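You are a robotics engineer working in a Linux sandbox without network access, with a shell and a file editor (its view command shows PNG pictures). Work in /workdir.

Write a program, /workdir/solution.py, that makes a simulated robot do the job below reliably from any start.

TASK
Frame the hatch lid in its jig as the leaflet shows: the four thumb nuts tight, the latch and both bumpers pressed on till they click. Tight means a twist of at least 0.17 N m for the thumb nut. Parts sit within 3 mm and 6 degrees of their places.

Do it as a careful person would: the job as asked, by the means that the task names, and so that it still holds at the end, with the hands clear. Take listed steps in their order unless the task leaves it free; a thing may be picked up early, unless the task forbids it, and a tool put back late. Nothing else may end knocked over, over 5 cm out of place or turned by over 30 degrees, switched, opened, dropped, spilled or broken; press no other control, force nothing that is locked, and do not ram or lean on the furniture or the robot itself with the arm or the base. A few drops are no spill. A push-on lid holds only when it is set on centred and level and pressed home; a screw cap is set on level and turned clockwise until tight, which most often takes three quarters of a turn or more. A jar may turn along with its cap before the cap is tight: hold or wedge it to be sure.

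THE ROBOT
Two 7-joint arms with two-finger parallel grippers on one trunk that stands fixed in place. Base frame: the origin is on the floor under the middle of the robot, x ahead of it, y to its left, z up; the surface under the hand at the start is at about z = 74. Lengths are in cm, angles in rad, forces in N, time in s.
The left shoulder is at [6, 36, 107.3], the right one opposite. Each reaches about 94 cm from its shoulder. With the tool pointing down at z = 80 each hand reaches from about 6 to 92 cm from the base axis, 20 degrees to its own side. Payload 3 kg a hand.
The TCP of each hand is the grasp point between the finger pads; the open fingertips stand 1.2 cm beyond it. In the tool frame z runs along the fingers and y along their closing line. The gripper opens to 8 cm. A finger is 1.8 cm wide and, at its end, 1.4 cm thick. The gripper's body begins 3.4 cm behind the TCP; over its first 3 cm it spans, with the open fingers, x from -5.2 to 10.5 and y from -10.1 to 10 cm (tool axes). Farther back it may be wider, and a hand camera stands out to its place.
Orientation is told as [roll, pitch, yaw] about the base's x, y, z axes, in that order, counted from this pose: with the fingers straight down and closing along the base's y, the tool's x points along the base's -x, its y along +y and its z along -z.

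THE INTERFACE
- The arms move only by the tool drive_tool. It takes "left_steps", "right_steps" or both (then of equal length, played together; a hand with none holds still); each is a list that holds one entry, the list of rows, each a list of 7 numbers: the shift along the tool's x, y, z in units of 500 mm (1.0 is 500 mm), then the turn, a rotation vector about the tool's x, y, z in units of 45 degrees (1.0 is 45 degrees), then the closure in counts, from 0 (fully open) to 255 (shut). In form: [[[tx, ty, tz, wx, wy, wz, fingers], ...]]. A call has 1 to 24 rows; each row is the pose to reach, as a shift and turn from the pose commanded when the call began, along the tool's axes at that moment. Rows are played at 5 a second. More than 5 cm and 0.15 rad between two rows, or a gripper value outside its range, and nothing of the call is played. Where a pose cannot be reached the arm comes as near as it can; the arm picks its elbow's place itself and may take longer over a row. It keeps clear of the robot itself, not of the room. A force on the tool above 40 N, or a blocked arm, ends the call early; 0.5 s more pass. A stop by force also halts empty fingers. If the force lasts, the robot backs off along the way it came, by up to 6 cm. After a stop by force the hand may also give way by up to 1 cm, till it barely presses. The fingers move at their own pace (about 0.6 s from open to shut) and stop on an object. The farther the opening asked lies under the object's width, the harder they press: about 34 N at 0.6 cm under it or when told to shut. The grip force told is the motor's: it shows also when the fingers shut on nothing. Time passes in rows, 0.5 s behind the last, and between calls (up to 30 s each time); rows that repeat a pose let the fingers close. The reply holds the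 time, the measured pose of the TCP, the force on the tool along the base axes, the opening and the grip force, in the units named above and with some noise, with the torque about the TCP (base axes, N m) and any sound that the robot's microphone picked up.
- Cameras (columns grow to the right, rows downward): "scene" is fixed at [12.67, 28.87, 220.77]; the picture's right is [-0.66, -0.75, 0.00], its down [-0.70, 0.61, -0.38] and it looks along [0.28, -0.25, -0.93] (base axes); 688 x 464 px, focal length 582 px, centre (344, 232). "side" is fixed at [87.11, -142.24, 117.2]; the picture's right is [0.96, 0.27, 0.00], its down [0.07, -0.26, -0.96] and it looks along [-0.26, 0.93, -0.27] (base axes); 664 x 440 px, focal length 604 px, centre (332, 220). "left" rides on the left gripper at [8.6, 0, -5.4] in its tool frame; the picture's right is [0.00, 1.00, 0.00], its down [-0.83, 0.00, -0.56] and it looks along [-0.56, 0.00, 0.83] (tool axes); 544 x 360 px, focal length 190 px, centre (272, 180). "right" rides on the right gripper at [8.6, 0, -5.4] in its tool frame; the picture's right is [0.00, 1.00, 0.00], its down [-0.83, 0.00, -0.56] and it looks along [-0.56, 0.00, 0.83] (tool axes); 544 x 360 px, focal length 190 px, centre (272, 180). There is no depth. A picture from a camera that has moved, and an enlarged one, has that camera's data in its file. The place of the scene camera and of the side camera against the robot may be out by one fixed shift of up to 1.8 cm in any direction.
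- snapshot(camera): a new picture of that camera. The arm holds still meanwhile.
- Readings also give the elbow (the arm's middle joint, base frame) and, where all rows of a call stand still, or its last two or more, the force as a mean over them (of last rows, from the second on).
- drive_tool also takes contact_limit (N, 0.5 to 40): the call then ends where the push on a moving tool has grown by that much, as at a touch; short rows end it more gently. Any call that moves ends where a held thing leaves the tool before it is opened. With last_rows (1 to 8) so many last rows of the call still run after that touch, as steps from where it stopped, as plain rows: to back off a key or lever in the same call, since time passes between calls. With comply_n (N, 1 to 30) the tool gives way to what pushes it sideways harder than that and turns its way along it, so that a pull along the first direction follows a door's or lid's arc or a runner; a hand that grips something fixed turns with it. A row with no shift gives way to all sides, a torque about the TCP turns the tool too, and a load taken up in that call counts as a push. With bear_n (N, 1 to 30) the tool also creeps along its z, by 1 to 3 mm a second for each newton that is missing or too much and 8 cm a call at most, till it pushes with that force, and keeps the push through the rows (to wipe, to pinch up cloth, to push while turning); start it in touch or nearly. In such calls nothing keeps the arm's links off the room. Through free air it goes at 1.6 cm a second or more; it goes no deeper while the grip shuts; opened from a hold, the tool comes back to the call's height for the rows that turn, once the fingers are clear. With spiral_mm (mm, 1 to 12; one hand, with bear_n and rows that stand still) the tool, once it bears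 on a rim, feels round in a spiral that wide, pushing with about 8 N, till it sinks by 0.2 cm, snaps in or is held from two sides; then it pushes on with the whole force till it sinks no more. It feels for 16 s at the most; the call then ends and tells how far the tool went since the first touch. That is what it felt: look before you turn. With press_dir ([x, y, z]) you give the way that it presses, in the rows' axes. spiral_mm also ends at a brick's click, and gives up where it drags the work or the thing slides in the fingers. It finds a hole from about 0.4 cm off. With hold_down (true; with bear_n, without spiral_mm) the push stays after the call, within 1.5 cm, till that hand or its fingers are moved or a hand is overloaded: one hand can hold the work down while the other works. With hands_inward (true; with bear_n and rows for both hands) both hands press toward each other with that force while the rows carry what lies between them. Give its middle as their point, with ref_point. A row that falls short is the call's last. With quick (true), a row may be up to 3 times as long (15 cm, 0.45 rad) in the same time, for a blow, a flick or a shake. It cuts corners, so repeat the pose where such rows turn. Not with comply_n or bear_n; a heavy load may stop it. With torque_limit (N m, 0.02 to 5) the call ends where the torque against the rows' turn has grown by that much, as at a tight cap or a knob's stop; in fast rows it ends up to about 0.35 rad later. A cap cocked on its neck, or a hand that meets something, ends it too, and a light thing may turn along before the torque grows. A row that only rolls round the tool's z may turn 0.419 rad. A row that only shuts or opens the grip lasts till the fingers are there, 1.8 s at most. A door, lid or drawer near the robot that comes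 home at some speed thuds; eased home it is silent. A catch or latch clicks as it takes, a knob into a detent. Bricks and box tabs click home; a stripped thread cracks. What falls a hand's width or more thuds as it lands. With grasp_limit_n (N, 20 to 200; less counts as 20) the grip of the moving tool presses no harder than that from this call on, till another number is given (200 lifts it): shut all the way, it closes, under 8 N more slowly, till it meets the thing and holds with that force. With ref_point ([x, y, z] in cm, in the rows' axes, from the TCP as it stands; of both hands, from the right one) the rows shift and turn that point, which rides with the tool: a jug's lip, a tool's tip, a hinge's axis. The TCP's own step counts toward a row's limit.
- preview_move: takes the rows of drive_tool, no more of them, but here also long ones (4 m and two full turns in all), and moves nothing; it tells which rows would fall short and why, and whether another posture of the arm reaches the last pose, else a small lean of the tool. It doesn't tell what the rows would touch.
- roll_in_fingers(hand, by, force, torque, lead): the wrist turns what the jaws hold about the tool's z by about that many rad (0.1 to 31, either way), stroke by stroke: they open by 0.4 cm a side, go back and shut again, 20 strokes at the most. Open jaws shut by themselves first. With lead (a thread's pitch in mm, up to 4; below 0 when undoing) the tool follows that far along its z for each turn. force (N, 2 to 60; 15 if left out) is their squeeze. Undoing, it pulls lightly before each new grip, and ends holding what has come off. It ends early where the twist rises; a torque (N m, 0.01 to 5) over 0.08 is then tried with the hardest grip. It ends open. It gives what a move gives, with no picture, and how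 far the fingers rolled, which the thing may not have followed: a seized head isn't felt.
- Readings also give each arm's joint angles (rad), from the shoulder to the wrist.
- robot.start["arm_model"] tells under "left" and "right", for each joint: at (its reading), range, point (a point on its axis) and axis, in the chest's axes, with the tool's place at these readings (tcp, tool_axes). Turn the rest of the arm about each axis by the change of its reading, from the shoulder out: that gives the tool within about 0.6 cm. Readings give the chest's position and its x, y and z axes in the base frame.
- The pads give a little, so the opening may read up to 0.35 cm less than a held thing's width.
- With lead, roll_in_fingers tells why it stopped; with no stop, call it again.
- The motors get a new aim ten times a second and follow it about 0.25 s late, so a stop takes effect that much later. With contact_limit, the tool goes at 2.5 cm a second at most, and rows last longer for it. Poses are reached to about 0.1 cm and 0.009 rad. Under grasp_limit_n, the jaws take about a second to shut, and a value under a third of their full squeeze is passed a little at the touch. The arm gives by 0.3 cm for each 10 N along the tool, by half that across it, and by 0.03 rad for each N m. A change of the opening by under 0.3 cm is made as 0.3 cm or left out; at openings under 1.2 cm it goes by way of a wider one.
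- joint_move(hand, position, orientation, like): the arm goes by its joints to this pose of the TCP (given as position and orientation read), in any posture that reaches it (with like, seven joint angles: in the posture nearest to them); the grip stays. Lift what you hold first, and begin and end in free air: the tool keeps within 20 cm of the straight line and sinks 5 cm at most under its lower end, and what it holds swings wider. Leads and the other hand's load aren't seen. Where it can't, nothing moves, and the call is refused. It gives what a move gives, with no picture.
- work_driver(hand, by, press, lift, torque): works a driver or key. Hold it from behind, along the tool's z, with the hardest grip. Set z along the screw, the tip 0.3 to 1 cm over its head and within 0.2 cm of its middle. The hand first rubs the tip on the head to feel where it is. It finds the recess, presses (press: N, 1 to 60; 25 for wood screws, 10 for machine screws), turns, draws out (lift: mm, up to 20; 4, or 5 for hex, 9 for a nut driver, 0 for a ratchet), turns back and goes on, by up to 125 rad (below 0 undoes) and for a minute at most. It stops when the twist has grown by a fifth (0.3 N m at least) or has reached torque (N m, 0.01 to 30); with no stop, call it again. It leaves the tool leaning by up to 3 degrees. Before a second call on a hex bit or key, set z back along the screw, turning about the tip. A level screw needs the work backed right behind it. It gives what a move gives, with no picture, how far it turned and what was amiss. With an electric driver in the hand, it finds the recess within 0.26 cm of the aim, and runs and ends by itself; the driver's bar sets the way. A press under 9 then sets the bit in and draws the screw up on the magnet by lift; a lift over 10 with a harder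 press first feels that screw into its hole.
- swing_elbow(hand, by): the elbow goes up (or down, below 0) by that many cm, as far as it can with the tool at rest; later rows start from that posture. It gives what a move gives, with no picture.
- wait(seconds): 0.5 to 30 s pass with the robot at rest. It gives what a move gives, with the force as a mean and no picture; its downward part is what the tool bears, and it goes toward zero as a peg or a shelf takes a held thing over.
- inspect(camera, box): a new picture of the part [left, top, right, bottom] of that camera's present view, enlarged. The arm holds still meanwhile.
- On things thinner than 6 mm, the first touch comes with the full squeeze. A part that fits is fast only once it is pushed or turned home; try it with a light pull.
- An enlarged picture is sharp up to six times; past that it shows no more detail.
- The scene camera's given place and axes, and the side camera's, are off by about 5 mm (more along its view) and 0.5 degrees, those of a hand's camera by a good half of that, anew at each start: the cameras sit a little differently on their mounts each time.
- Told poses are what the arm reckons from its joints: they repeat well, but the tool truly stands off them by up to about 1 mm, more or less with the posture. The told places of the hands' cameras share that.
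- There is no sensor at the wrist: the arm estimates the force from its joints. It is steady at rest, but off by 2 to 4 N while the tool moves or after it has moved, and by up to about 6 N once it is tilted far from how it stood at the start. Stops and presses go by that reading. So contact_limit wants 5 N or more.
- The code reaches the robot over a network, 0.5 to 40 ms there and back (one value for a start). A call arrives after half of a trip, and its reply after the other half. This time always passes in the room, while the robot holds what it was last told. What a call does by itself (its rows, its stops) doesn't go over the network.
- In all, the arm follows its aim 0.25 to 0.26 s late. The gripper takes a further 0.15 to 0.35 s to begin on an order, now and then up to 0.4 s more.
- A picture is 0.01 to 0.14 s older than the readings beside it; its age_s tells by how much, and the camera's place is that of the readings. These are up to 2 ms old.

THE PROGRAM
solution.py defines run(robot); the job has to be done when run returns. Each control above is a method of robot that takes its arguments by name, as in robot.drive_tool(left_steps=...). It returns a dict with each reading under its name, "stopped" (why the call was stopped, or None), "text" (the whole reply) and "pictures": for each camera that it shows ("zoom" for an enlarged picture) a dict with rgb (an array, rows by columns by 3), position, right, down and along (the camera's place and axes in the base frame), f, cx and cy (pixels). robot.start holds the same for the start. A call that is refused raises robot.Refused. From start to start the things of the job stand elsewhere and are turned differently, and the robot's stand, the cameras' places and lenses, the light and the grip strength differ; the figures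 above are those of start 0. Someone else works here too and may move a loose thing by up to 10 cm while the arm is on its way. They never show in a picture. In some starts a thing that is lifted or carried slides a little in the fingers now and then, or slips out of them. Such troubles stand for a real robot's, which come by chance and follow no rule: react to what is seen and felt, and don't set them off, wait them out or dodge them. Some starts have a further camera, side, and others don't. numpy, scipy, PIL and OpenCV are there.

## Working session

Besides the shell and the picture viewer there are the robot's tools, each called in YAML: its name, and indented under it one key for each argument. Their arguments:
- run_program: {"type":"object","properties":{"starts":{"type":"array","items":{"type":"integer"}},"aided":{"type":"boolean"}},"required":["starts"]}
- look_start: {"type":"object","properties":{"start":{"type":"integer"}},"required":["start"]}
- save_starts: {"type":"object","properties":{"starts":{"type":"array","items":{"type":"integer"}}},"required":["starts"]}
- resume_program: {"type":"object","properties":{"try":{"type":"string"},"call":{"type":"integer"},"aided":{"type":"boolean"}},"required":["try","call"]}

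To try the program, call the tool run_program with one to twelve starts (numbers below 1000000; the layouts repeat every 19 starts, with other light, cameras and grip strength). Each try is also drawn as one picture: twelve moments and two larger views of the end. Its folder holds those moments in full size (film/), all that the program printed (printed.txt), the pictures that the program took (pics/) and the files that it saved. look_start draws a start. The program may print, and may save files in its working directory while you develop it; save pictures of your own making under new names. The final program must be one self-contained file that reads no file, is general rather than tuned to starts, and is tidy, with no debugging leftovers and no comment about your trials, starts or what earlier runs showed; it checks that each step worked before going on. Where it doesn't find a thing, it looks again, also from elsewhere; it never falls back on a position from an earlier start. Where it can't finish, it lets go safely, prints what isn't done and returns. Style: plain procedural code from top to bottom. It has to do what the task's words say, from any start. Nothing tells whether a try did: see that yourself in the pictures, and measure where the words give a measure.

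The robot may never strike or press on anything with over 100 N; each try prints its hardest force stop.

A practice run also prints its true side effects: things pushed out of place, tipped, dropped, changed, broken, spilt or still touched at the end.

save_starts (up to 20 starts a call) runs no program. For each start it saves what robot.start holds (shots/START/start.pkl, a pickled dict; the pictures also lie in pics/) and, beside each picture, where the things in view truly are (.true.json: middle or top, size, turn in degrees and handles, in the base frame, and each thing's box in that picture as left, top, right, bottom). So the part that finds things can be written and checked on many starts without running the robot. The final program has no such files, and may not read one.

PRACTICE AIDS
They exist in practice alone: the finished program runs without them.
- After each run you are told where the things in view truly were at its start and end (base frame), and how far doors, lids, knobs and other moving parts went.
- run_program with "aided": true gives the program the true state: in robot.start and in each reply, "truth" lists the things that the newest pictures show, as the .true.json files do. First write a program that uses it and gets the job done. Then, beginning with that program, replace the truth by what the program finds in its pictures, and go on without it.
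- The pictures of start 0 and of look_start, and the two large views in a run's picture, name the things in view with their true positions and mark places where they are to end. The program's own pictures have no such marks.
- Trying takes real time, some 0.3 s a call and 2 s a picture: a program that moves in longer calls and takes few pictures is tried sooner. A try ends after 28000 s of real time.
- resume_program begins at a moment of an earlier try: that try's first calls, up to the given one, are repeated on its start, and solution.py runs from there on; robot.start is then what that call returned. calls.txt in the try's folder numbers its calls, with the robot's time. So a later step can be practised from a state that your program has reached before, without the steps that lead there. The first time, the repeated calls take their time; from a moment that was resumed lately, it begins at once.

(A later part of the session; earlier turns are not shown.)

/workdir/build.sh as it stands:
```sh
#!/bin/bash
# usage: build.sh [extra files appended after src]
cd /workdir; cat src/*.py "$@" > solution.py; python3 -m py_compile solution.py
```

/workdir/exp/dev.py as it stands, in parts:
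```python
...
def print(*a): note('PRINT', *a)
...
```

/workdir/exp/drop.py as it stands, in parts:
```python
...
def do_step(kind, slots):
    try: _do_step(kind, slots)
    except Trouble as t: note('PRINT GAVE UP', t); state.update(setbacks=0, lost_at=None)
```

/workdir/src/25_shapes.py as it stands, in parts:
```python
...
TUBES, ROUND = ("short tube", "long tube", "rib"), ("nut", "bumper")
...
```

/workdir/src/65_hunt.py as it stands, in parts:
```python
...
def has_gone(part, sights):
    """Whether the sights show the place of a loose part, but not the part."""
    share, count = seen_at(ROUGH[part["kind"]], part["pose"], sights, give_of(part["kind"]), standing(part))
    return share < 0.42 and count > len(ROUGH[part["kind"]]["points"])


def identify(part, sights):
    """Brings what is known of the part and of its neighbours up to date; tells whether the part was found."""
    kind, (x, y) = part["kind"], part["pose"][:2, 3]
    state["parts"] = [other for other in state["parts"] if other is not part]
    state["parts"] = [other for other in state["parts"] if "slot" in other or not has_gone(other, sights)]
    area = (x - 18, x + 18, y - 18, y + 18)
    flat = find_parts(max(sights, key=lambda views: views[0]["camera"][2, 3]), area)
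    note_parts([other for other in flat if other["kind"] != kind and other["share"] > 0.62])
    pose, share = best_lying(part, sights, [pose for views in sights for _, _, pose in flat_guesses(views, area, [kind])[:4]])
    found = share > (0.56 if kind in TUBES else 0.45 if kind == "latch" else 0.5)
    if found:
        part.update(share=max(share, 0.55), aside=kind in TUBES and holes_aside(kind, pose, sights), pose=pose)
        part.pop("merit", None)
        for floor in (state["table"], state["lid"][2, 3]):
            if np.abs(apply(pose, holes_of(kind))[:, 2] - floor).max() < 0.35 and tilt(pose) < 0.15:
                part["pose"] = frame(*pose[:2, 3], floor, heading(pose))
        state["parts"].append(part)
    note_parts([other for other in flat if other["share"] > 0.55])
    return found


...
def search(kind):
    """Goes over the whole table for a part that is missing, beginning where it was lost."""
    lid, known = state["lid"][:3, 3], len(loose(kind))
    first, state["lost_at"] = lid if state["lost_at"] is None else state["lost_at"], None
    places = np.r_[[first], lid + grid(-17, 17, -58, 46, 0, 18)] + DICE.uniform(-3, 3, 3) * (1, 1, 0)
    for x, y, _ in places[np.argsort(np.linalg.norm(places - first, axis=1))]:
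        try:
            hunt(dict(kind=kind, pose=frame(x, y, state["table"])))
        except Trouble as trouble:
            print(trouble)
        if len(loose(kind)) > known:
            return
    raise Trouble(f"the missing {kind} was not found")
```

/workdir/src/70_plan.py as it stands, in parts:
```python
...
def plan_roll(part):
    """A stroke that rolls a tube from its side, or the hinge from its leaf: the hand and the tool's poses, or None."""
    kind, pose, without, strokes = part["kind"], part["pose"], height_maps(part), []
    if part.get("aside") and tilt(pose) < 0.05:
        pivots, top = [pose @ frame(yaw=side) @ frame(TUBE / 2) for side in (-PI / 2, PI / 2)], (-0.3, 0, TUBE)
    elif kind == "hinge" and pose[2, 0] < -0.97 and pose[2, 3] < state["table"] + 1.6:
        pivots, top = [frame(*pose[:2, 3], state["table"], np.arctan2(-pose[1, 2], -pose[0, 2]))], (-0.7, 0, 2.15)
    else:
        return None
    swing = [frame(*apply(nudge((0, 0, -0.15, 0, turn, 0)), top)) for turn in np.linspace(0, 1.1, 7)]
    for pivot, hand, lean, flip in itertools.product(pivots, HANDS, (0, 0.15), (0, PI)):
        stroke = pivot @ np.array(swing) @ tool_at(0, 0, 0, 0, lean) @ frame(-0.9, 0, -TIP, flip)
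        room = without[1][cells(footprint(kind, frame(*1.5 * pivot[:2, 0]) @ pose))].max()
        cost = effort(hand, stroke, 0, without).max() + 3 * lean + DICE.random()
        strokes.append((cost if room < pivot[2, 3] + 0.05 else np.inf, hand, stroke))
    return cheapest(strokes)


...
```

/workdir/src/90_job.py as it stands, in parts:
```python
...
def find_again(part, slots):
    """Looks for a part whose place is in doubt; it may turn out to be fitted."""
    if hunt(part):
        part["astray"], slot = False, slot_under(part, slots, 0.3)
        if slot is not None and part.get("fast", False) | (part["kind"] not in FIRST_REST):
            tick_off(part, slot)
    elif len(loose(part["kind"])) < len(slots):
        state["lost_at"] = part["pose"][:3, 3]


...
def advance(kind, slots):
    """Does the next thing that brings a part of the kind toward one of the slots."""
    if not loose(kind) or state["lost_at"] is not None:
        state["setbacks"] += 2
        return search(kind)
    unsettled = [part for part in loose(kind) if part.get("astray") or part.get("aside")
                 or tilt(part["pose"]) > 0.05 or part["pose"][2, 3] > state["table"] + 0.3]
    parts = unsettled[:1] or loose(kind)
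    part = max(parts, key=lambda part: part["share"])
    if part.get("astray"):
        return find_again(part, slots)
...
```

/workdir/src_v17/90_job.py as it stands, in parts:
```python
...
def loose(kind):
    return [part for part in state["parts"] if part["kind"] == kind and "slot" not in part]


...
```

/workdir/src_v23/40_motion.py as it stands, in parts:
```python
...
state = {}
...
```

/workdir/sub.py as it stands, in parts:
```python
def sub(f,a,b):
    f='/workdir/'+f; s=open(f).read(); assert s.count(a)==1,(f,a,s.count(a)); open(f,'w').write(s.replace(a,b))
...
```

run_program:
  starts: [58,62,69]

```text
start 58: the program ran to its end; ended at 362 s after 237 calls; force stops 0; side effects: none; picture: runs/027_start58/film.png
truly, at the start (base frame, cm): drilled corner bracket middle [61.5, 47.1, 74.6], turned 122.0 degrees; drilled corner bracket middle [57.7, 29.0, 74.6], turned -85.0 degrees; drilled corner bracket middle [85.9, 39.3, 74.6], turned -43.0 degrees; drilled corner bracket middle [75.9, 17.2, 74.6], turned -5.0 degrees; long frame tube middle [72.6, -21.7, 74.6], turned -169.0 degrees; short frame tube middle [42.8, 28.0, 74.6], turned -166.0 degrees; cross rib middle [61.1, -23.3, 74.6], turned 80.0 degrees; corner gusset middle [73.9, 56.9, 74.6], turned -88.0 degrees; long frame tube middle [76.9, 3.7, 74.6], turned 71.0 degrees; short frame tube middle [42.8, 50.7, 74.6], turned -178.0 degrees; cross rib middle [82.6, -32.3, 74.6], turned -124.0 degrees; corner gusset middle [74.9, 29.8, 74.6], turned 161.0 degrees; lid hinge middle [43.4, 7.4, 75.3], turned -98.0 degrees; slam latch middle [42.8, -38.6, 75.4], turned 9.0 degrees; thumb nut middle [37.4, 3.2, 74.9], turned 11.0 degrees; thumb nut middle [55.4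, -26.8, 74.9], turned 59.0 degrees
truly, at the end (base frame, cm): 
4 0

start 62: the program crashed; ended at 98 s after 93 calls; force stops 0; side effects: none; picture: runs/027_start62/film.png
truly, at the start (base frame, cm): drilled corner bracket middle [59.4, 45.0, 74.6], turned 51.0 degrees; drilled corner bracket middle [75.1, 20.6, 74.6], turned 133.0 degrees; drilled corner bracket middle [81.9, 36.0, 74.6], turned -1.0 degrees; drilled corner bracket middle [47.0, 32.2, 74.6], turned 16.0 degrees; long frame tube middle [70.7, -19.8, 74.6], turned -9.0 degrees; short frame tube middle [61.3, 35.6, 74.6], turned -127.0 degrees; cross rib middle [83.1, -7.8, 74.6], turned 74.0 degrees; corner gusset middle [48.9, 21.2, 74.6], turned 172.0 degrees; long frame tube middle [49.3, -24.0, 74.6], turned 48.0 degrees; short frame tube middle [60.6, 23.4, 74.6], turned -75.0 degrees; cross rib middle [74.7, -46.9, 74.6], turned -154.0 degrees; corner gusset middle [71.7, 33.2, 74.6], turned 59.0 degrees; lid hinge middle [47.3, -0.4, 75.3], turned -88.0 degrees; slam latch middle [60.9, -39.9, 75.4], turned -126.0 degrees; thumb nut middle [79.3, -30.2, 74.9], turned -152.0 degrees; thumb nut middle [52.0, 2.0, 74.9], turned 1.0 degrees
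truly, at the end (base frame, cm): drilled corner bracket middle [59.4, 45.0, 74.6], turned 51.0 degrees; drilled corner bracket middle [75.1, 20.6, 74.6], turned 133.0 degrees; drilled corner bracket middle [81.9, 36.0, 74.6], turned -1.0 degrees; drilled corner bracket middle [47.0, 32.2, 74.6], turned 16.0 degrees; long frame tube middle [70.7, -19.8, 74.6], turned -9.0 degrees; short frame tube middle [61.3, 35.6, 74.6], turned -127.0 degrees; cross rib middle [83.1, -7.8, 74.6], turned 74.0 degrees; corner gusset middle [48.9, 21.2, 74.6], turned 172.0 degrees; long frame tube middle [49.3, -24.0, 74.6], turned 48.0 degrees; short frame tube middle [60.6, 23.4, 74.6], turned -75.0 degrees; cross rib middle [74.7, -46.9, 74.6], turned -154.0 degrees; corner gusset middle [71.7, 33.2, 74.6], turned 59.0 degrees; lid hinge middle [47.3, -0.4, 75.3], turned -88.0 degrees; slam latch middle [60.9, -39.9, 75.4], turned -126.0 degrees; thumb nut middle [79.3, -30.2, 74.9], turned -152.0 degrees; thumb nut middle [52.0, 2.0, 74.9], turned 1.0 degrees
Traceback (most recent call last):
  File "solution.py", line 2072, in run
    free_hand(); tip(kind, turn, R)
                 ~~~^^^^^^^^^^^^^^^
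  File "solution.py", line 2047, in tip
    hand, s = cheapest(S); begin_on(hand, part); push(hand, part, s); note('PRINT TIPPED hinge'); state['working'] = None
    ^^^^^^^
TypeError: cannot unpack non-iterable NoneType object

start 69: the program ran to its end; ended at 1089 s after 544 calls; force stops 0; side effects: none; picture: runs/027_start69/film.png
truly, at the start (base frame, cm): drilled corner bracket middle [69.5, 50.0, 74.6], turned 168.0 degrees; drilled corner bracket middle [86.3, 42.0, 74.6], turned -49.0 degrees; drilled corner bracket middle [73.0, 38.4, 74.6], turned 131.0 degrees; drilled corner bracket middle [76.1, 63.5, 74.6], turned 45.0 degrees; long frame tube middle [80.8, 24.4, 74.6], turned -98.0 degrees; short frame tube middle [46.9, 45.5, 74.6], turned -178.0 degrees; cross rib middle [79.5, -13.9, 74.6], turned 92.0 degrees; corner gusset middle [52.6, 37.5, 74.6], turned -83.0 degrees; long frame tube middle [71.5, -13.7, 74.6], turned -93.0 degrees; short frame tube middle [67.8, 65.2, 74.6], turned 104.0 degrees; cross rib middle [71.2, -1.7, 74.6], turned -178.0 degrees; corner gusset middle [51.9, 57.2, 74.6], turned 139.0 degrees; lid hinge middle [50.3, 2.3, 75.3], turned -97.0 degrees; slam latch middle [78.2, -29.4, 75.4], turned 98.0 degrees; thumb nut middle [51.9, 21.6, 74.9], turned 15.0 degrees; thumb nut middle [62.7, -14.4, 74.9], turned -3.0 degrees
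truly, at the end (base frame, cm): 
4 0
```

```bash
cd /workdir && cat > tl.sh <<'E'
#!/bin/bash
# usage: tl.sh RUN [maxchars] : compact timeline
grep -E "PRINT|PLAN plan" runs/$1/log.txt | sed 's/PRINT //; s/ [0-9]*s\]/]/; s/hunt \([a-z ]*\)\[[^]]*\] ->/H/; s/PLAN plan_\([a-z]*\).*\(left\|right\).*/P:\1/' | grep -v surveyed | cut -c1-70 | tr '\n' '|' | cut -c1-${2:-1500}; echo
E
chmod +x tl.sh; for s in 58 69; do ./tl.sh 027_start$s 2200; done
```

```text
[107] TIPPED hinge|[122] H [42.19, 7.67, 73.94, 0.0, 0.01, -0.15] 0.98|[122] fitted: UPRIGHT hinge 0.3|[137] GAVE UP tipping rib the rib slipped out of the fingers|[150] TIPPED hinge|[165] H [43.81, 7.46, 75.4, 3.14, 1.48, 3.0] 0.99|[165] P:roll|[185] H [42.33, 7.66, 73.93, 0.0, 0.01, -0.11] 1.05|[185] fitted: UPRIGHT hinge 0.6|[200] TIPPED long tube (1.2, 0) from 7.8|[215] H [50.83, 38.02, 74.0, -0.01, 0.0, 1.34] 1.02|[215] fitted: UPRIGHT long tube 0.3|[222] TIPPED hinge|[237] H [41.64, 7.86, 73.93, -0.0, 0.01, -0.11] 1.0|[237] fitted: UPRIGHT hinge 0.3|

[102] TIPPED hinge|[118] H [51.4, 2.07, 75.39, 3.13, 1.48, 2.99] 0.8|[118] P:roll|[127] the fingers met something at the hinge|[148] H [51.74, 2.26, 75.34, 0.01, 1.37, -0.13] 0.61|[148] new [('rib', [51.0, 2.0])]|[148] P:righting|[174] H [63.42, 45.14, 75.34, 3.14, 1.48, 3.14] 0.77|[174] P:roll|[178] the fingers met something at the hinge|[195] H [63.47, 45.15, 75.35, 3.12, 1.48, 3.13] 0.77|[195] P:roll|[198] the fingers met something at the hinge|[216] H [63.52, 45.15, 75.36, 3.13, 1.48, 3.13] 0.77|[216] P:roll|[219] the fingers met something at the hinge|[236] H [63.59, 45.07, 75.36, 3.13, 1.48, 3.13] 0.76|[236] P:roll|[242] the fingers met something at the hinge|[259] H [63.64, 45.1, 75.37, -3.13, 1.48, -3.13] 0.77|[259] P:roll|[263] the fingers met something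 at the hinge|[280] H [63.7, 45.12, 75.36, 3.14, 1.48, 3.14] 0.77|[280] P:roll|[301] H [62.49, 45.16, 73.92, 0.0, 0.0, -0.01] 0.73|[301] fitted: UPRIGHT hinge 8.7|[316] GAVE UP tipping rib the right arm was held up on its way|[332] TIPPED hinge|[347] H [63.53, 45.12, 75.39, 3.13, 1.48, 3.12] 0.78|[347] new [('rib', [65.0, 45.0])]|[347] P:roll|[350] the fingers met something at the hinge|[367] H [63.61, 45.11, 75.35, 3.13, 1.47, 3.13] 0.76|[367] P:roll|[370] the fingers met something at the hinge|[387] H [63.81, 45.36, 75.34, 3.13, 1.48, 3.12] 0.77|[387] P:roll|[391] the fingers met something at the hinge|[408] H [63.87, 45.3, 75.37, 3.12, 1.48, 3.12] 0.77|[408] P:roll|[412] the fingers met something at the hinge|[429] H [63.99, 45.37, 75.37, 3.13, 1.48, 3.12] 0.77|[429] gone [('rib', [65.0, 45.0])]|[429] P:roll|[450] H [62.81, 45.29, 73.95, 0.0, 0.0, -0.01] 0.89|[450] fitted: UPRIGHT hinge 5.8|[464] TIPPED long tube (1.2, 0) from 7.8|[479] H [48.7, 48.16, 74.0, 0.0, 0.0, 2.14] 0.79|[479] gone [('short tube', [47.0, 45.0])]|[479] fitted: UPRIGHT long tube 0.3|[487] TIPPED hinge|[503] H [63.73, 45.38, 75.36, -3.14, 1.48, 3.13] 0.77|[503] new [('rib', [65.0, 45.0])]|[503] P:roll|[506] the fingers met something at the hinge|[523] H [63.9, 45.44, 75.36, 3.14, 1.48, 3.13] 0.76|[523] P:roll|[544] H [62.8, 45.42, 73.92, 0.0, 0.0, -0.01] 0.89|[544] gone [('rib', [65.0, 45.0])]|[544] fitted: UPRIGHT hinge 1.9|
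```

```bash
cd /workdir && grep -E "^\[31[0-6] " runs/027_start69/log.txt | grep -v " fit " | cut -c1-250 | head -5; python3 - <<'E'
from sub import *
sub('src/70_plan.py','(-0.7, 0, 2.15)','(-0.7, 0, 2.3)')
f='src/65_hunt.py'
sub(f,'''    state["parts"] = [other for other in state["parts"] if other is not part]
    state["parts"] = [other for other in state["parts"] if "slot" in other or not has_gone(other, sights)]
''','''    state["parts"] = [other for other in state["parts"] if other is not part]
    gone = [other for other in state["parts"] if "slot" not in other and has_gone(other, sights)]
    state["lost_at"].update({other["kind"]: other["pose"][:3, 3] for other in gone})
    others = state["parts"] = [other for other in state["parts"] if all(other is not lost for lost in gone)]
''')
sub(f,'''    found = share > (0.56 if kind in TUBES else 0.45 if kind == "latch" else 0.5)
''','''    state["parts"], found = others, share > (0.56 if kind in TUBES else 0.45 if kind == "latch" else 0.5)
''')
sub(f,'''    first, state["lost_at"] = lid if state["lost_at"] is None else state["lost_at"], None
''','''    first = state["lost_at"].pop(kind, lid)
''')
sub('src/40_motion.py','lost_at=None','lost_at={}')
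sub('src/90_job.py','''    elif len(loose(part["kind"])) < len(slots):
        state["lost_at"] = part["pose"][:3, 3]
''','''    else:
        state["lost_at"][part["kind"]] = part["pose"][:3, 3]
''')
sub('src/90_job.py','''    if not loose(kind) or state["lost_at"] is not None:''','''    if len(loose(kind)) < (len(slots) if kind in state["lost_at"] else 1):''')
E
grep -n lost_at src/* exp/*.py t_*.py | cut -c1-150; cat exp/drop.py
```

```text
[315 827s]  move tip r err [0.051, -0.007, 0.08, 0.0, 0.0, 0.0] F [-1.3, 1.5, -0.2] w 1.2 
[316 830s] CALL drive_tool {} row 17 (right hand): the arm was blocked {'the right forearm leant on something, up to 69 N': ''} t 604.8 [49.53, -25.79, 85.25] F [-0.1, 0.6, 0.4] w 1.2
[316 830s]  move fly r err [-0.101, 1.01, 1.367, 0.069, 0.04, -0.019] F [-0.1, 0.6, 0.4] w 1.2 STOP
[316 830s] PRINT GAVE UP tipping rib the right arm was held up on its way
src/40_motion.py:192:                 working=None, lost_at={}, table=74.0, wall=np.inf, lid=None, leaflet=None, parts=[], bare=np.zeros(MAP_SIZE, boo
src/65_hunt.py:176:    state["lost_at"].update({other["kind"]: other["pose"][:3, 3] for other in gone})
src/65_hunt.py:202:    first = state["lost_at"].pop(kind, lid)
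src/90_job.py:51:        state["lost_at"][part["kind"]] = part["pose"][:3, 3]
src/90_job.py:62:    if len(loose(kind)) < (len(slots) if kind in state["lost_at"] else 1):
exp/drop.py:27:    except Trouble as t: note('PRINT GAVE UP', t); state.update(setbacks=0, lost_at=None)


# ================= stress test: let parts go on their way
_play = play; _RNG = [None]; _DROPPED = {}
def play(hand, poses, **options):
    part = state['held'].get(hand); names = [sys._getframe(i).f_code.co_name for i in (1, 2, 4, 5)]
    if _RNG[0] is None: _RNG[0] = np.random.default_rng(int(state['lens']['left']['f'] * 1000 + state['lens']['right']['f'] * 77777))
    R = _RNG[0]
    if part and names[2] == 'travel' and names[3] == 'thread_on' and len(poses) > 6 and KINDS.get(part['kind'], 0) > part.get('drops', 0) and _DROPPED.get(part['kind'], 0) < 2 * KINDS[part['kind']] + 1:
        part['drops'] = part.get('drops', 0) + 1; _DROPPED[part['kind']] = _DROPPED.get(part['kind'], 0) + 1
        n = len(poses); k = int(R.integers(1, n - 2) if R.random() < 0.4 else R.integers(max(n - 9, 1), n - 2))
        _play(hand, poses[:k]); state['held'].pop(hand); choose_opening(hand, width(hand) + 0.7)
        _play(hand, poses[k:k + 3]); set_fingers(hand, 0)
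        part['pose'] = tool(hand) @ part['in_hand']
        raise Slip(f"DROP {part['kind']}")
    return _play(hand, poses, **options)
KINDS = {'bracket': 1, 'short tube': 1, 'long tube': 1, 'rib': 1, 'hinge': 2, 'gusset': 1, 'nut': 1, 'latch': 2, 'bumper': 1}
def tighten(hand, home):
    let_go(hand, PICK_ROOM); return True
_check_fitted = check_fitted
def check_fitted(hand, part, seat, slot):
    return tick_off(part, slot) if part['kind'] == 'nut' else _check_fitted(hand, part, seat, slot)
def retighten(part, seat): return 'right'
_do_step = do_step
def do_step(kind, slots):
    try: _do_step(kind, slots)
    except Trouble as t: note('PRINT GAVE UP', t); state.update(setbacks=0, lost_at=None)
```

```bash
cd /workdir && grep -l leant runs/02[4-7]*/log.txt; grep -c ELBOW runs/02[4-7]*/log.txt | tr '\n' ' '; grep -h ELBOW runs/02[4-7]*/log.txt | sed 's/.*ELBOW //' | sort -t, -k2 -n -r | head -4; sed -i 's/lost_at=None/lost_at={}/' exp/drop.py; ./build.sh exp/dev.py exp/drop.py; rm -rf src_v28; cp -r src src_v28
```

```text
runs/027_start69/log.txt
runs/024_start58/log.txt:3 runs/024_start60/log.txt:3 runs/024_start62/log.txt:8 runs/024_start67/log.txt:5 runs/025_start60/log.txt:0 runs/026_start58/log.txt:7 runs/026_start60/log.txt:0 runs/026_start62/log.txt:0 runs/026_start67/log.txt:0 runs/027_start58/log.txt:1 runs/027_start62/log.txt:0 runs/027_start69/log.txt:4 [24.61, 55.31, 125.9] [51.98, 35.11, 76.48]
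[24.61, 55.31, 125.9] [51.97, 35.1, 76.48]
[22.4, 54.61, 128.6] [52.01, 35.16, 79.8]
[22.41, 54.21, 128.88] [51.99, 35.11, 79.74]
```

run_program:
  starts: [73,74,75,84,85,86]

```text
start 73: the program ran to its end; ended at 2585 s after 1704 calls; force stops 3, the hardest at 46 N; side effects: none; picture: runs/028_start73/film.png
truly, at the start (base frame, cm): drilled corner bracket middle [71.1, 39.6, 74.6], turned -130.0 degrees; drilled corner bracket middle [61.9, 40.9, 74.6], turned 98.0 degrees; drilled corner bracket middle [91.7, 33.0, 74.6], turned 53.0 degrees; drilled corner bracket middle [66.1, 29.1, 74.6], turned -107.0 degrees; long frame tube middle [79.2, -12.9, 74.6], turned -176.0 degrees; short frame tube middle [62.1, 57.0, 74.6], turned 110.0 degrees; cross rib middle [58.4, -29.9, 74.6], turned 172.0 degrees; corner gusset middle [48.6, 40.1, 74.6], turned -71.0 degrees; long frame tube middle [72.5, -19.7, 74.6], turned -176.0 degrees; short frame tube middle [56.6, 30.2, 74.6], turned -98.0 degrees; cross rib middle [53.9, -44.1, 74.6], turned -174.0 degrees; corner gusset middle [74.8, 59.8, 74.6], turned 72.0 degrees; lid hinge middle [47.2, 15.4, 75.3], turned -70.0 degrees; slam latch middle [84.1, -35.3, 75.4], turned -111.0 degrees; thumb nut middle [54.7, -17.0, 74.9], turned 60.0 degrees; thumb nut middle [61.3, -37.0, 74.9], turned 155.0 degrees
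truly, at the end (base frame, cm): drilled corner bracket middle [59.5, 15.5, 75.5], turned -90.0 degrees; drilled corner bracket middle [59.4, -5.5, 75.5], turned 0.0 degrees; drilled corner bracket middle [72.5, -5.6, 75.5], turned 90.0 degrees; drilled corner bracket middle [72.5, 15.5, 75.5], turned 180.0 degrees; long frame tube middle [74.9, 5.0, 75.5], turned -90.0 degrees; short frame tube middle [65.9, -7.9, 75.5], turned 180.0 degrees; cross rib middle [66.0, 0.5, 75.5], turned 0.0 degrees; corner gusset middle [59.6, 15.3, 76.8], turned -90.0 degrees; long frame tube middle [57.1, 5.0, 75.5], turned 90.0 degrees; short frame tube middle [66.0, 17.9, 75.5], turned 0.0 degrees; cross rib middle [66.1, 9.5, 75.5], turned 0.0 degrees; corner gusset middle [63.5, 64.7, 74.6], turned 39.0 degrees; lid hinge middle [75.1, 4.9, 77.5], turned -90.0 degrees; slam latch middle [59.2, 5.0, 76.4], turned -91.0 degrees; thumb nut middle [57.1, -7.9, 77.9], turned 63.0 degrees; thumb nut middle [74.9, 17.8, 77.9], turned 44.0 degrees
1 left

start 74: the program ran to its end; ended at 2783 s after 1763 calls; force stops 0; side effects: none; picture: runs/028_start74/film.png
truly, at the start (base frame, cm): drilled corner bracket middle [52.1, 45.6, 74.6], turned 2.0 degrees; drilled corner bracket middle [81.9, 16.9, 74.6], turned -99.0 degrees; drilled corner bracket middle [55.3, 60.1, 74.6], turned -67.0 degrees; drilled corner bracket middle [62.8, 40.4, 74.6], turned 42.0 degrees; long frame tube middle [69.1, -4.1, 74.6], turned 9.0 degrees; short frame tube middle [50.5, 37.9, 74.6], turned -6.0 degrees; cross rib middle [81.0, -6.1, 74.6], turned 92.0 degrees; corner gusset middle [90.3, 41.1, 74.6], turned 1.0 degrees; long frame tube middle [87.1, -25.3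, 74.6], turned -115.0 degrees; short frame tube middle [49.2, 23.1, 74.6], turned -73.0 degrees; cross rib middle [67.3, -12.8, 74.6], turned 29.0 degrees; corner gusset middle [73.6, 53.4, 74.6], turned -71.0 degrees; lid hinge middle [46.0, 3.1, 75.3], turned -89.0 degrees; slam latch middle [61.2, -25.9, 75.4], turned -135.0 degrees; thumb nut middle [51.8, 11.2, 74.9], turned 84.0 degrees; thumb nut middle [55.0, -5.5, 74.9], turned 116.0 degrees
truly, at the end (base frame, cm): drilled corner bracket middle [72.6, 4.5, 75.5], turned 91.0 degrees; drilled corner bracket middle [59.5, 4.5, 75.5], turned 0.0 degrees; drilled corner bracket middle [72.5, 25.6, 75.5], turned -180.0 degrees; drilled corner bracket middle [59.4, 25.6, 75.5], turned -90.0 degrees; long frame tube middle [74.9, 15.0, 75.5], turned -90.0 degrees; short frame tube middle [66.0, 27.9, 75.5], turned 0.0 degrees; cross rib middle [66.0, 19.5, 75.5], turned -179.0 degrees; corner gusset middle [59.6, 4.6, 76.8], turned 0.0 degrees; long frame tube middle [57.1, 15.1, 75.5], turned 90.0 degrees; short frame tube middle [66.1, 2.2, 75.5], turned 0.0 degrees; cross rib middle [66.0, 10.6, 75.5], turned 0.0 degrees; corner gusset middle [59.6, 25.5, 76.8], turned -90.0 degrees; lid hinge middle [75.1, 15.1, 77.5], turned -90.0 degrees; slam latch middle [59.2, 15.0, 76.4], turned -90.0 degrees; thumb nut middle [57.1, 27.9, 77.8], turned -29.0 degrees; thumb nut middle [57.1, 2.1, 77.9], turned 121.0 degrees
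2 left

start 75: the program ran to its end; ended at 2876 s after 1850 calls; force stops 0; side effects: none; picture: runs/028_start75/film.png
truly, at the start (base frame, cm): drilled corner bracket middle [46.2, 33.5, 74.6], turned 90.0 degrees; drilled corner bracket middle [47.0, 23.7, 74.6], turned 121.0 degrees; drilled corner bracket middle [61.6, 29.6, 74.6], turned -2.0 degrees; drilled corner bracket middle [78.6, 8.7, 74.6], turned -24.0 degrees; long frame tube middle [68.4, -21.1, 74.6], turned 172.0 degrees; short frame tube middle [73.6, 30.9, 74.6], turned -134.0 degrees; cross rib middle [59.2, -16.6, 74.6], turned 178.0 degrees; corner gusset middle [62.8, 41.8, 74.6], turned -13.0 degrees; long frame tube middle [65.5, -25.1, 74.6], turned -1.0 degrees; short frame tube middle [69.0, 22.9, 74.6], turned -5.0 degrees; cross rib middle [75.1, -35.7, 74.6], turned 13.0 degrees; corner gusset middle [76.7, 48.4, 74.6], turned 170.0 degrees; lid hinge middle [43.3, -6.7, 75.3], turned -85.0 degrees; slam latch middle [59.1, -46.4, 75.4], turned 139.0 degrees; thumb nut middle [49.7, -38.1, 74.9], turned -58.0 degrees; thumb nut middle [43.1, -45.9, 74.9], turned -4.0 degrees
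truly, at the end (base frame, cm): drilled corner bracket middle [67.5, -10.5, 75.5], turned 90.0 degrees; drilled corner bracket middle [67.5, 10.6, 75.5], turned 180.0 degrees; drilled corner bracket middle [54.4, 10.5, 75.5], turned -91.0 degrees; drilled corner bracket middle [54.4, -10.6, 75.5], turned 0.0 degrees; long frame tube middle [52.1, 0.1, 75.5], turned 90.0 degrees; short frame tube middle [61.0, -12.9, 75.5], turned -180.0 degrees; cross rib middle [61.0, 4.5, 75.5], turned 0.0 degrees; corner gusset middle [54.6, 10.4, 76.8], turned -90.0 degrees; long frame tube middle [69.9, 0.0, 75.5], turned 90.0 degrees; short frame tube middle [61.0, 12.9, 75.5], turned -180.0 degrees; cross rib middle [61.0, -4.5, 75.5], turned 1.0 degrees; corner gusset middle [54.6, -10.4, 76.8], turned 0.0 degrees; lid hinge middle [70.3, 0.0, 77.5], turned -90.0 degrees; slam latch middle [54.2, 0.0, 76.4], turned -90.0 degrees; thumb nut middle [69.9, -12.9, 77.9], turned 177.0 degrees; thumb nut middle [52.1, -12.9, 77.9], turned 90.0 degrees
1 left

start 84: the program ran to its end; ended at 2505 s after 1691 calls; force stops 2, the hardest at 54 N; side effects: none; picture: runs/028_start84/film.png
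truly, at the start (base frame, cm): drilled corner bracket middle [41.6, 33.0, 74.6], turned 66.0 degrees; drilled corner bracket middle [65.0, 28.4, 74.6], turned 28.0 degrees; drilled corner bracket middle [66.4, 49.1, 74.6], turned -11.0 degrees; drilled corner bracket middle [61.1, 1.3, 74.6], turned 179.0 degrees; long frame tube middle [63.0, -12.0, 74.6], turned 85.0 degrees; short frame tube middle [28.8, 31.3, 74.6], turned 150.0 degrees; cross rib middle [27.4, -20.2, 74.6], turned -117.0 degrees; corner gusset middle [35.4, 48.4, 74.6], turned -105.0 degrees; long frame tube middle [48.9, -22.2, 74.6], turned -1.0 degrees; short frame tube middle [53.2, 24.7, 74.6], turned -48.0 degrees; cross rib middle [52.1, -34.5, 74.6], turned -14.0 degrees; corner gusset middle [51.6, 35.2, 74.6], turned -68.0 degrees; lid hinge middle [29.1, 10.1, 75.3], turned -91.0 degrees; slam latch middle [60.2, -48.9, 75.4], turned -28.0 degrees; thumb nut middle [37.3, -50.8, 74.9], turned 45.0 degrees; thumb nut middle [37.8, -39.8, 74.9], turned -2.0 degrees
truly, at the end (base frame, cm): drilled corner bracket middle [52.4, 10.7, 75.5], turned 180.0 degrees; drilled corner bracket middle [52.5, -10.5, 75.5], turned 90.0 degrees; drilled corner bracket middle [39.4, 10.6, 75.5], turned -90.0 degrees; drilled corner bracket middle [39.3, -10.5, 75.5], turned 0.0 degrees; long frame tube middle [37.1, 0.1, 75.5], turned 90.0 degrees; short frame tube middle [45.9, -12.8, 75.5], turned 0.0 degrees; cross rib middle [46.0, 4.5, 75.5], turned 180.0 degrees; corner gusset middle [39.5, -10.3, 76.8], turned 2.0 degrees; long frame tube middle [54.8, 0.1, 75.5], turned -90.0 degrees; short frame tube middle [45.9, 13.0, 75.5], turned -180.0 degrees; cross rib middle [45.8, -4.4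, 75.5], turned 0.0 degrees; corner gusset middle [39.5, 10.5, 76.8], turned -90.0 degrees; lid hinge middle [55.3, 0.1, 77.5], turned -90.0 degrees; slam latch middle [39.2, 0.1, 76.4], turned -90.0 degrees; thumb nut middle [54.8, 13.0, 77.9], turned -105.0 degrees; thumb nut middle [54.8, -12.8, 77.9], turned 26.0 degrees
2 left

start 85: the program ran to its end; ended at 2040 s after 1424 calls; force stops 0; side effects: none; picture: runs/028_start85/film.png
truly, at the start (base frame, cm): drilled corner bracket middle [83.7, 28.1, 74.6], turned 49.0 degrees; drilled corner bracket middle [83.3, 48.1, 74.6], turned 167.0 degrees; drilled corner bracket middle [84.7, 11.4, 74.6], turned -80.0 degrees; drilled corner bracket middle [88.0, 37.5, 74.6], turned -93.0 degrees; long frame tube middle [63.6, -10.8, 74.6], turned -3.0 degrees; short frame tube middle [56.4, 42.0, 74.6], turned 21.0 degrees; cross rib middle [74.1, -14.7, 74.6], turned 178.0 degrees; corner gusset middle [67.9, 56.7, 74.6], turned -13.0 degrees; long frame tube middle [57.2, -21.4, 74.6], turned -120.0 degrees; short frame tube middle [53.3, 31.4, 74.6], turned 179.0 degrees; cross rib middle [85.9, -23.6, 74.6], turned -17.0 degrees; corner gusset middle [68.3, 36.2, 74.6], turned -27.0 degrees; lid hinge middle [46.1, 26.0, 75.3], turned 88.0 degrees; slam latch middle [83.8, -9.4, 75.4], turned 69.0 degrees; thumb nut middle [71.6, -36.2, 74.9], turned -122.0 degrees; thumb nut middle [55.9, -40.2, 74.9], turned -104.0 degrees
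truly, at the end (base frame, cm): drilled corner bracket middle [59.6, 20.5, 75.5], turned -90.0 degrees; drilled corner bracket middle [72.6, 20.6, 75.5], turned 180.0 degrees; drilled corner bracket middle [59.5, -0.5, 75.5], turned 0.0 degrees; drilled corner bracket middle [72.7, -0.5, 75.5], turned 89.0 degrees; long frame tube middle [75.0, 10.0, 75.5], turned -90.0 degrees; short frame tube middle [66.1, 22.9, 75.5], turned 0.0 degrees; cross rib middle [66.1, 5.5, 75.5], turned -180.0 degrees; corner gusset middle [59.7, -0.3, 76.8], turned 0.0 degrees; long frame tube middle [57.2, 10.0, 75.5], turned -90.0 degrees; short frame tube middle [66.2, -2.9, 75.5], turned 0.0 degrees; cross rib middle [66.0, 14.6, 75.5], turned 0.0 degrees; corner gusset middle [59.7, 20.4, 76.8], turned -90.0 degrees; lid hinge middle [75.2, 10.1, 77.5], turned -90.0 degrees; slam latch middle [59.3, 10.1, 76.4], turned -90.0 degrees; thumb nut middle [57.2, -2.8, 77.8], turned 151.0 degrees; thumb nut middle [75.0, -2.8, 77.8], turned -121.0 degrees
solution.py:1244: UserWarning: Gimbal lock detected. Setting third angle to zero since it is not possible to uniquely determine all angles.
  pose, share = best_lying(part, sights, [pose for views in sights for _, _, pose in flat_guesses(views, area, [kind])[:4]])
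1 left

start 86: the program ran to its end; ended at 2137 s after 1421 calls; force stops 0; side effects: none; picture: runs/028_start86/film.png
truly, at the start (base frame, cm): drilled corner bracket middle [56.1, 40.3, 74.6], turned 174.0 degrees; drilled corner bracket middle [83.7, 9.2, 74.6], turned -149.0 degrees; drilled corner bracket middle [54.6, 19.8, 74.6], turned -14.0 degrees; drilled corner bracket middle [69.6, 17.9, 74.6], turned -10.0 degrees; long frame tube middle [76.7, -27.1, 74.6], turned -154.0 degrees; short frame tube middle [54.5, 29.8, 74.6], turned 35.0 degrees; cross rib middle [68.1, -37.0, 74.6], turned 9.0 degrees; corner gusset middle [64.7, 35.7, 74.6], turned 2.0 degrees; long frame tube middle [83.9, -48.9, 74.6], turned 56.0 degrees; short frame tube middle [79.6, 20.1, 74.6], turned 93.0 degrees; cross rib middle [50.1, -46.1, 74.6], turned -93.0 degrees; corner gusset middle [76.8, 38.7, 74.6], turned 134.0 degrees; lid hinge middle [48.0, -16.3, 75.3], turned 72.0 degrees; slam latch middle [82.8, -35.8, 75.4], turned 140.0 degrees; thumb nut middle [80.3, -10.5, 74.9], turned -80.0 degrees; thumb nut middle [58.4, -46.7, 74.9], turned 177.0 degrees
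truly, at the end (base frame, cm): drilled corner bracket middle [59.3, -15.5, 75.5], turned 0.0 degrees; drilled corner bracket middle [72.5, -15.4, 75.5], turned 90.0 degrees; drilled corner bracket middle [72.4, 5.6, 75.5], turned 180.0 degrees; drilled corner bracket middle [59.3, 5.6, 75.5], turned -90.0 degrees; long frame tube middle [74.8, -4.9, 75.5], turned -90.0 degrees; short frame tube middle [65.9, -17.9, 75.5], turned 0.0 degrees; cross rib middle [65.8, -9.5, 75.5], turned -180.0 degrees; corner gusset middle [59.5, 5.4, 76.8], turned -90.0 degrees; long frame tube middle [57.0, -5.0, 75.5], turned 90.0 degrees; short frame tube middle [65.9, 7.9, 75.5], turned 180.0 degrees; cross rib middle [65.9, -0.4, 75.5], turned 0.0 degrees; corner gusset middle [59.5, -15.4, 76.8], turned 0.0 degrees; lid hinge middle [75.0, -4.9, 77.5], turned -90.0 degrees; slam latch middle [59.2, -4.9, 76.4], turned -90.0 degrees; thumb nut middle [57.0, 8.0, 77.9], turned 10.0 degrees; thumb nut middle [74.8, 8.0, 77.9], turned 131.0 degrees
2 left
```

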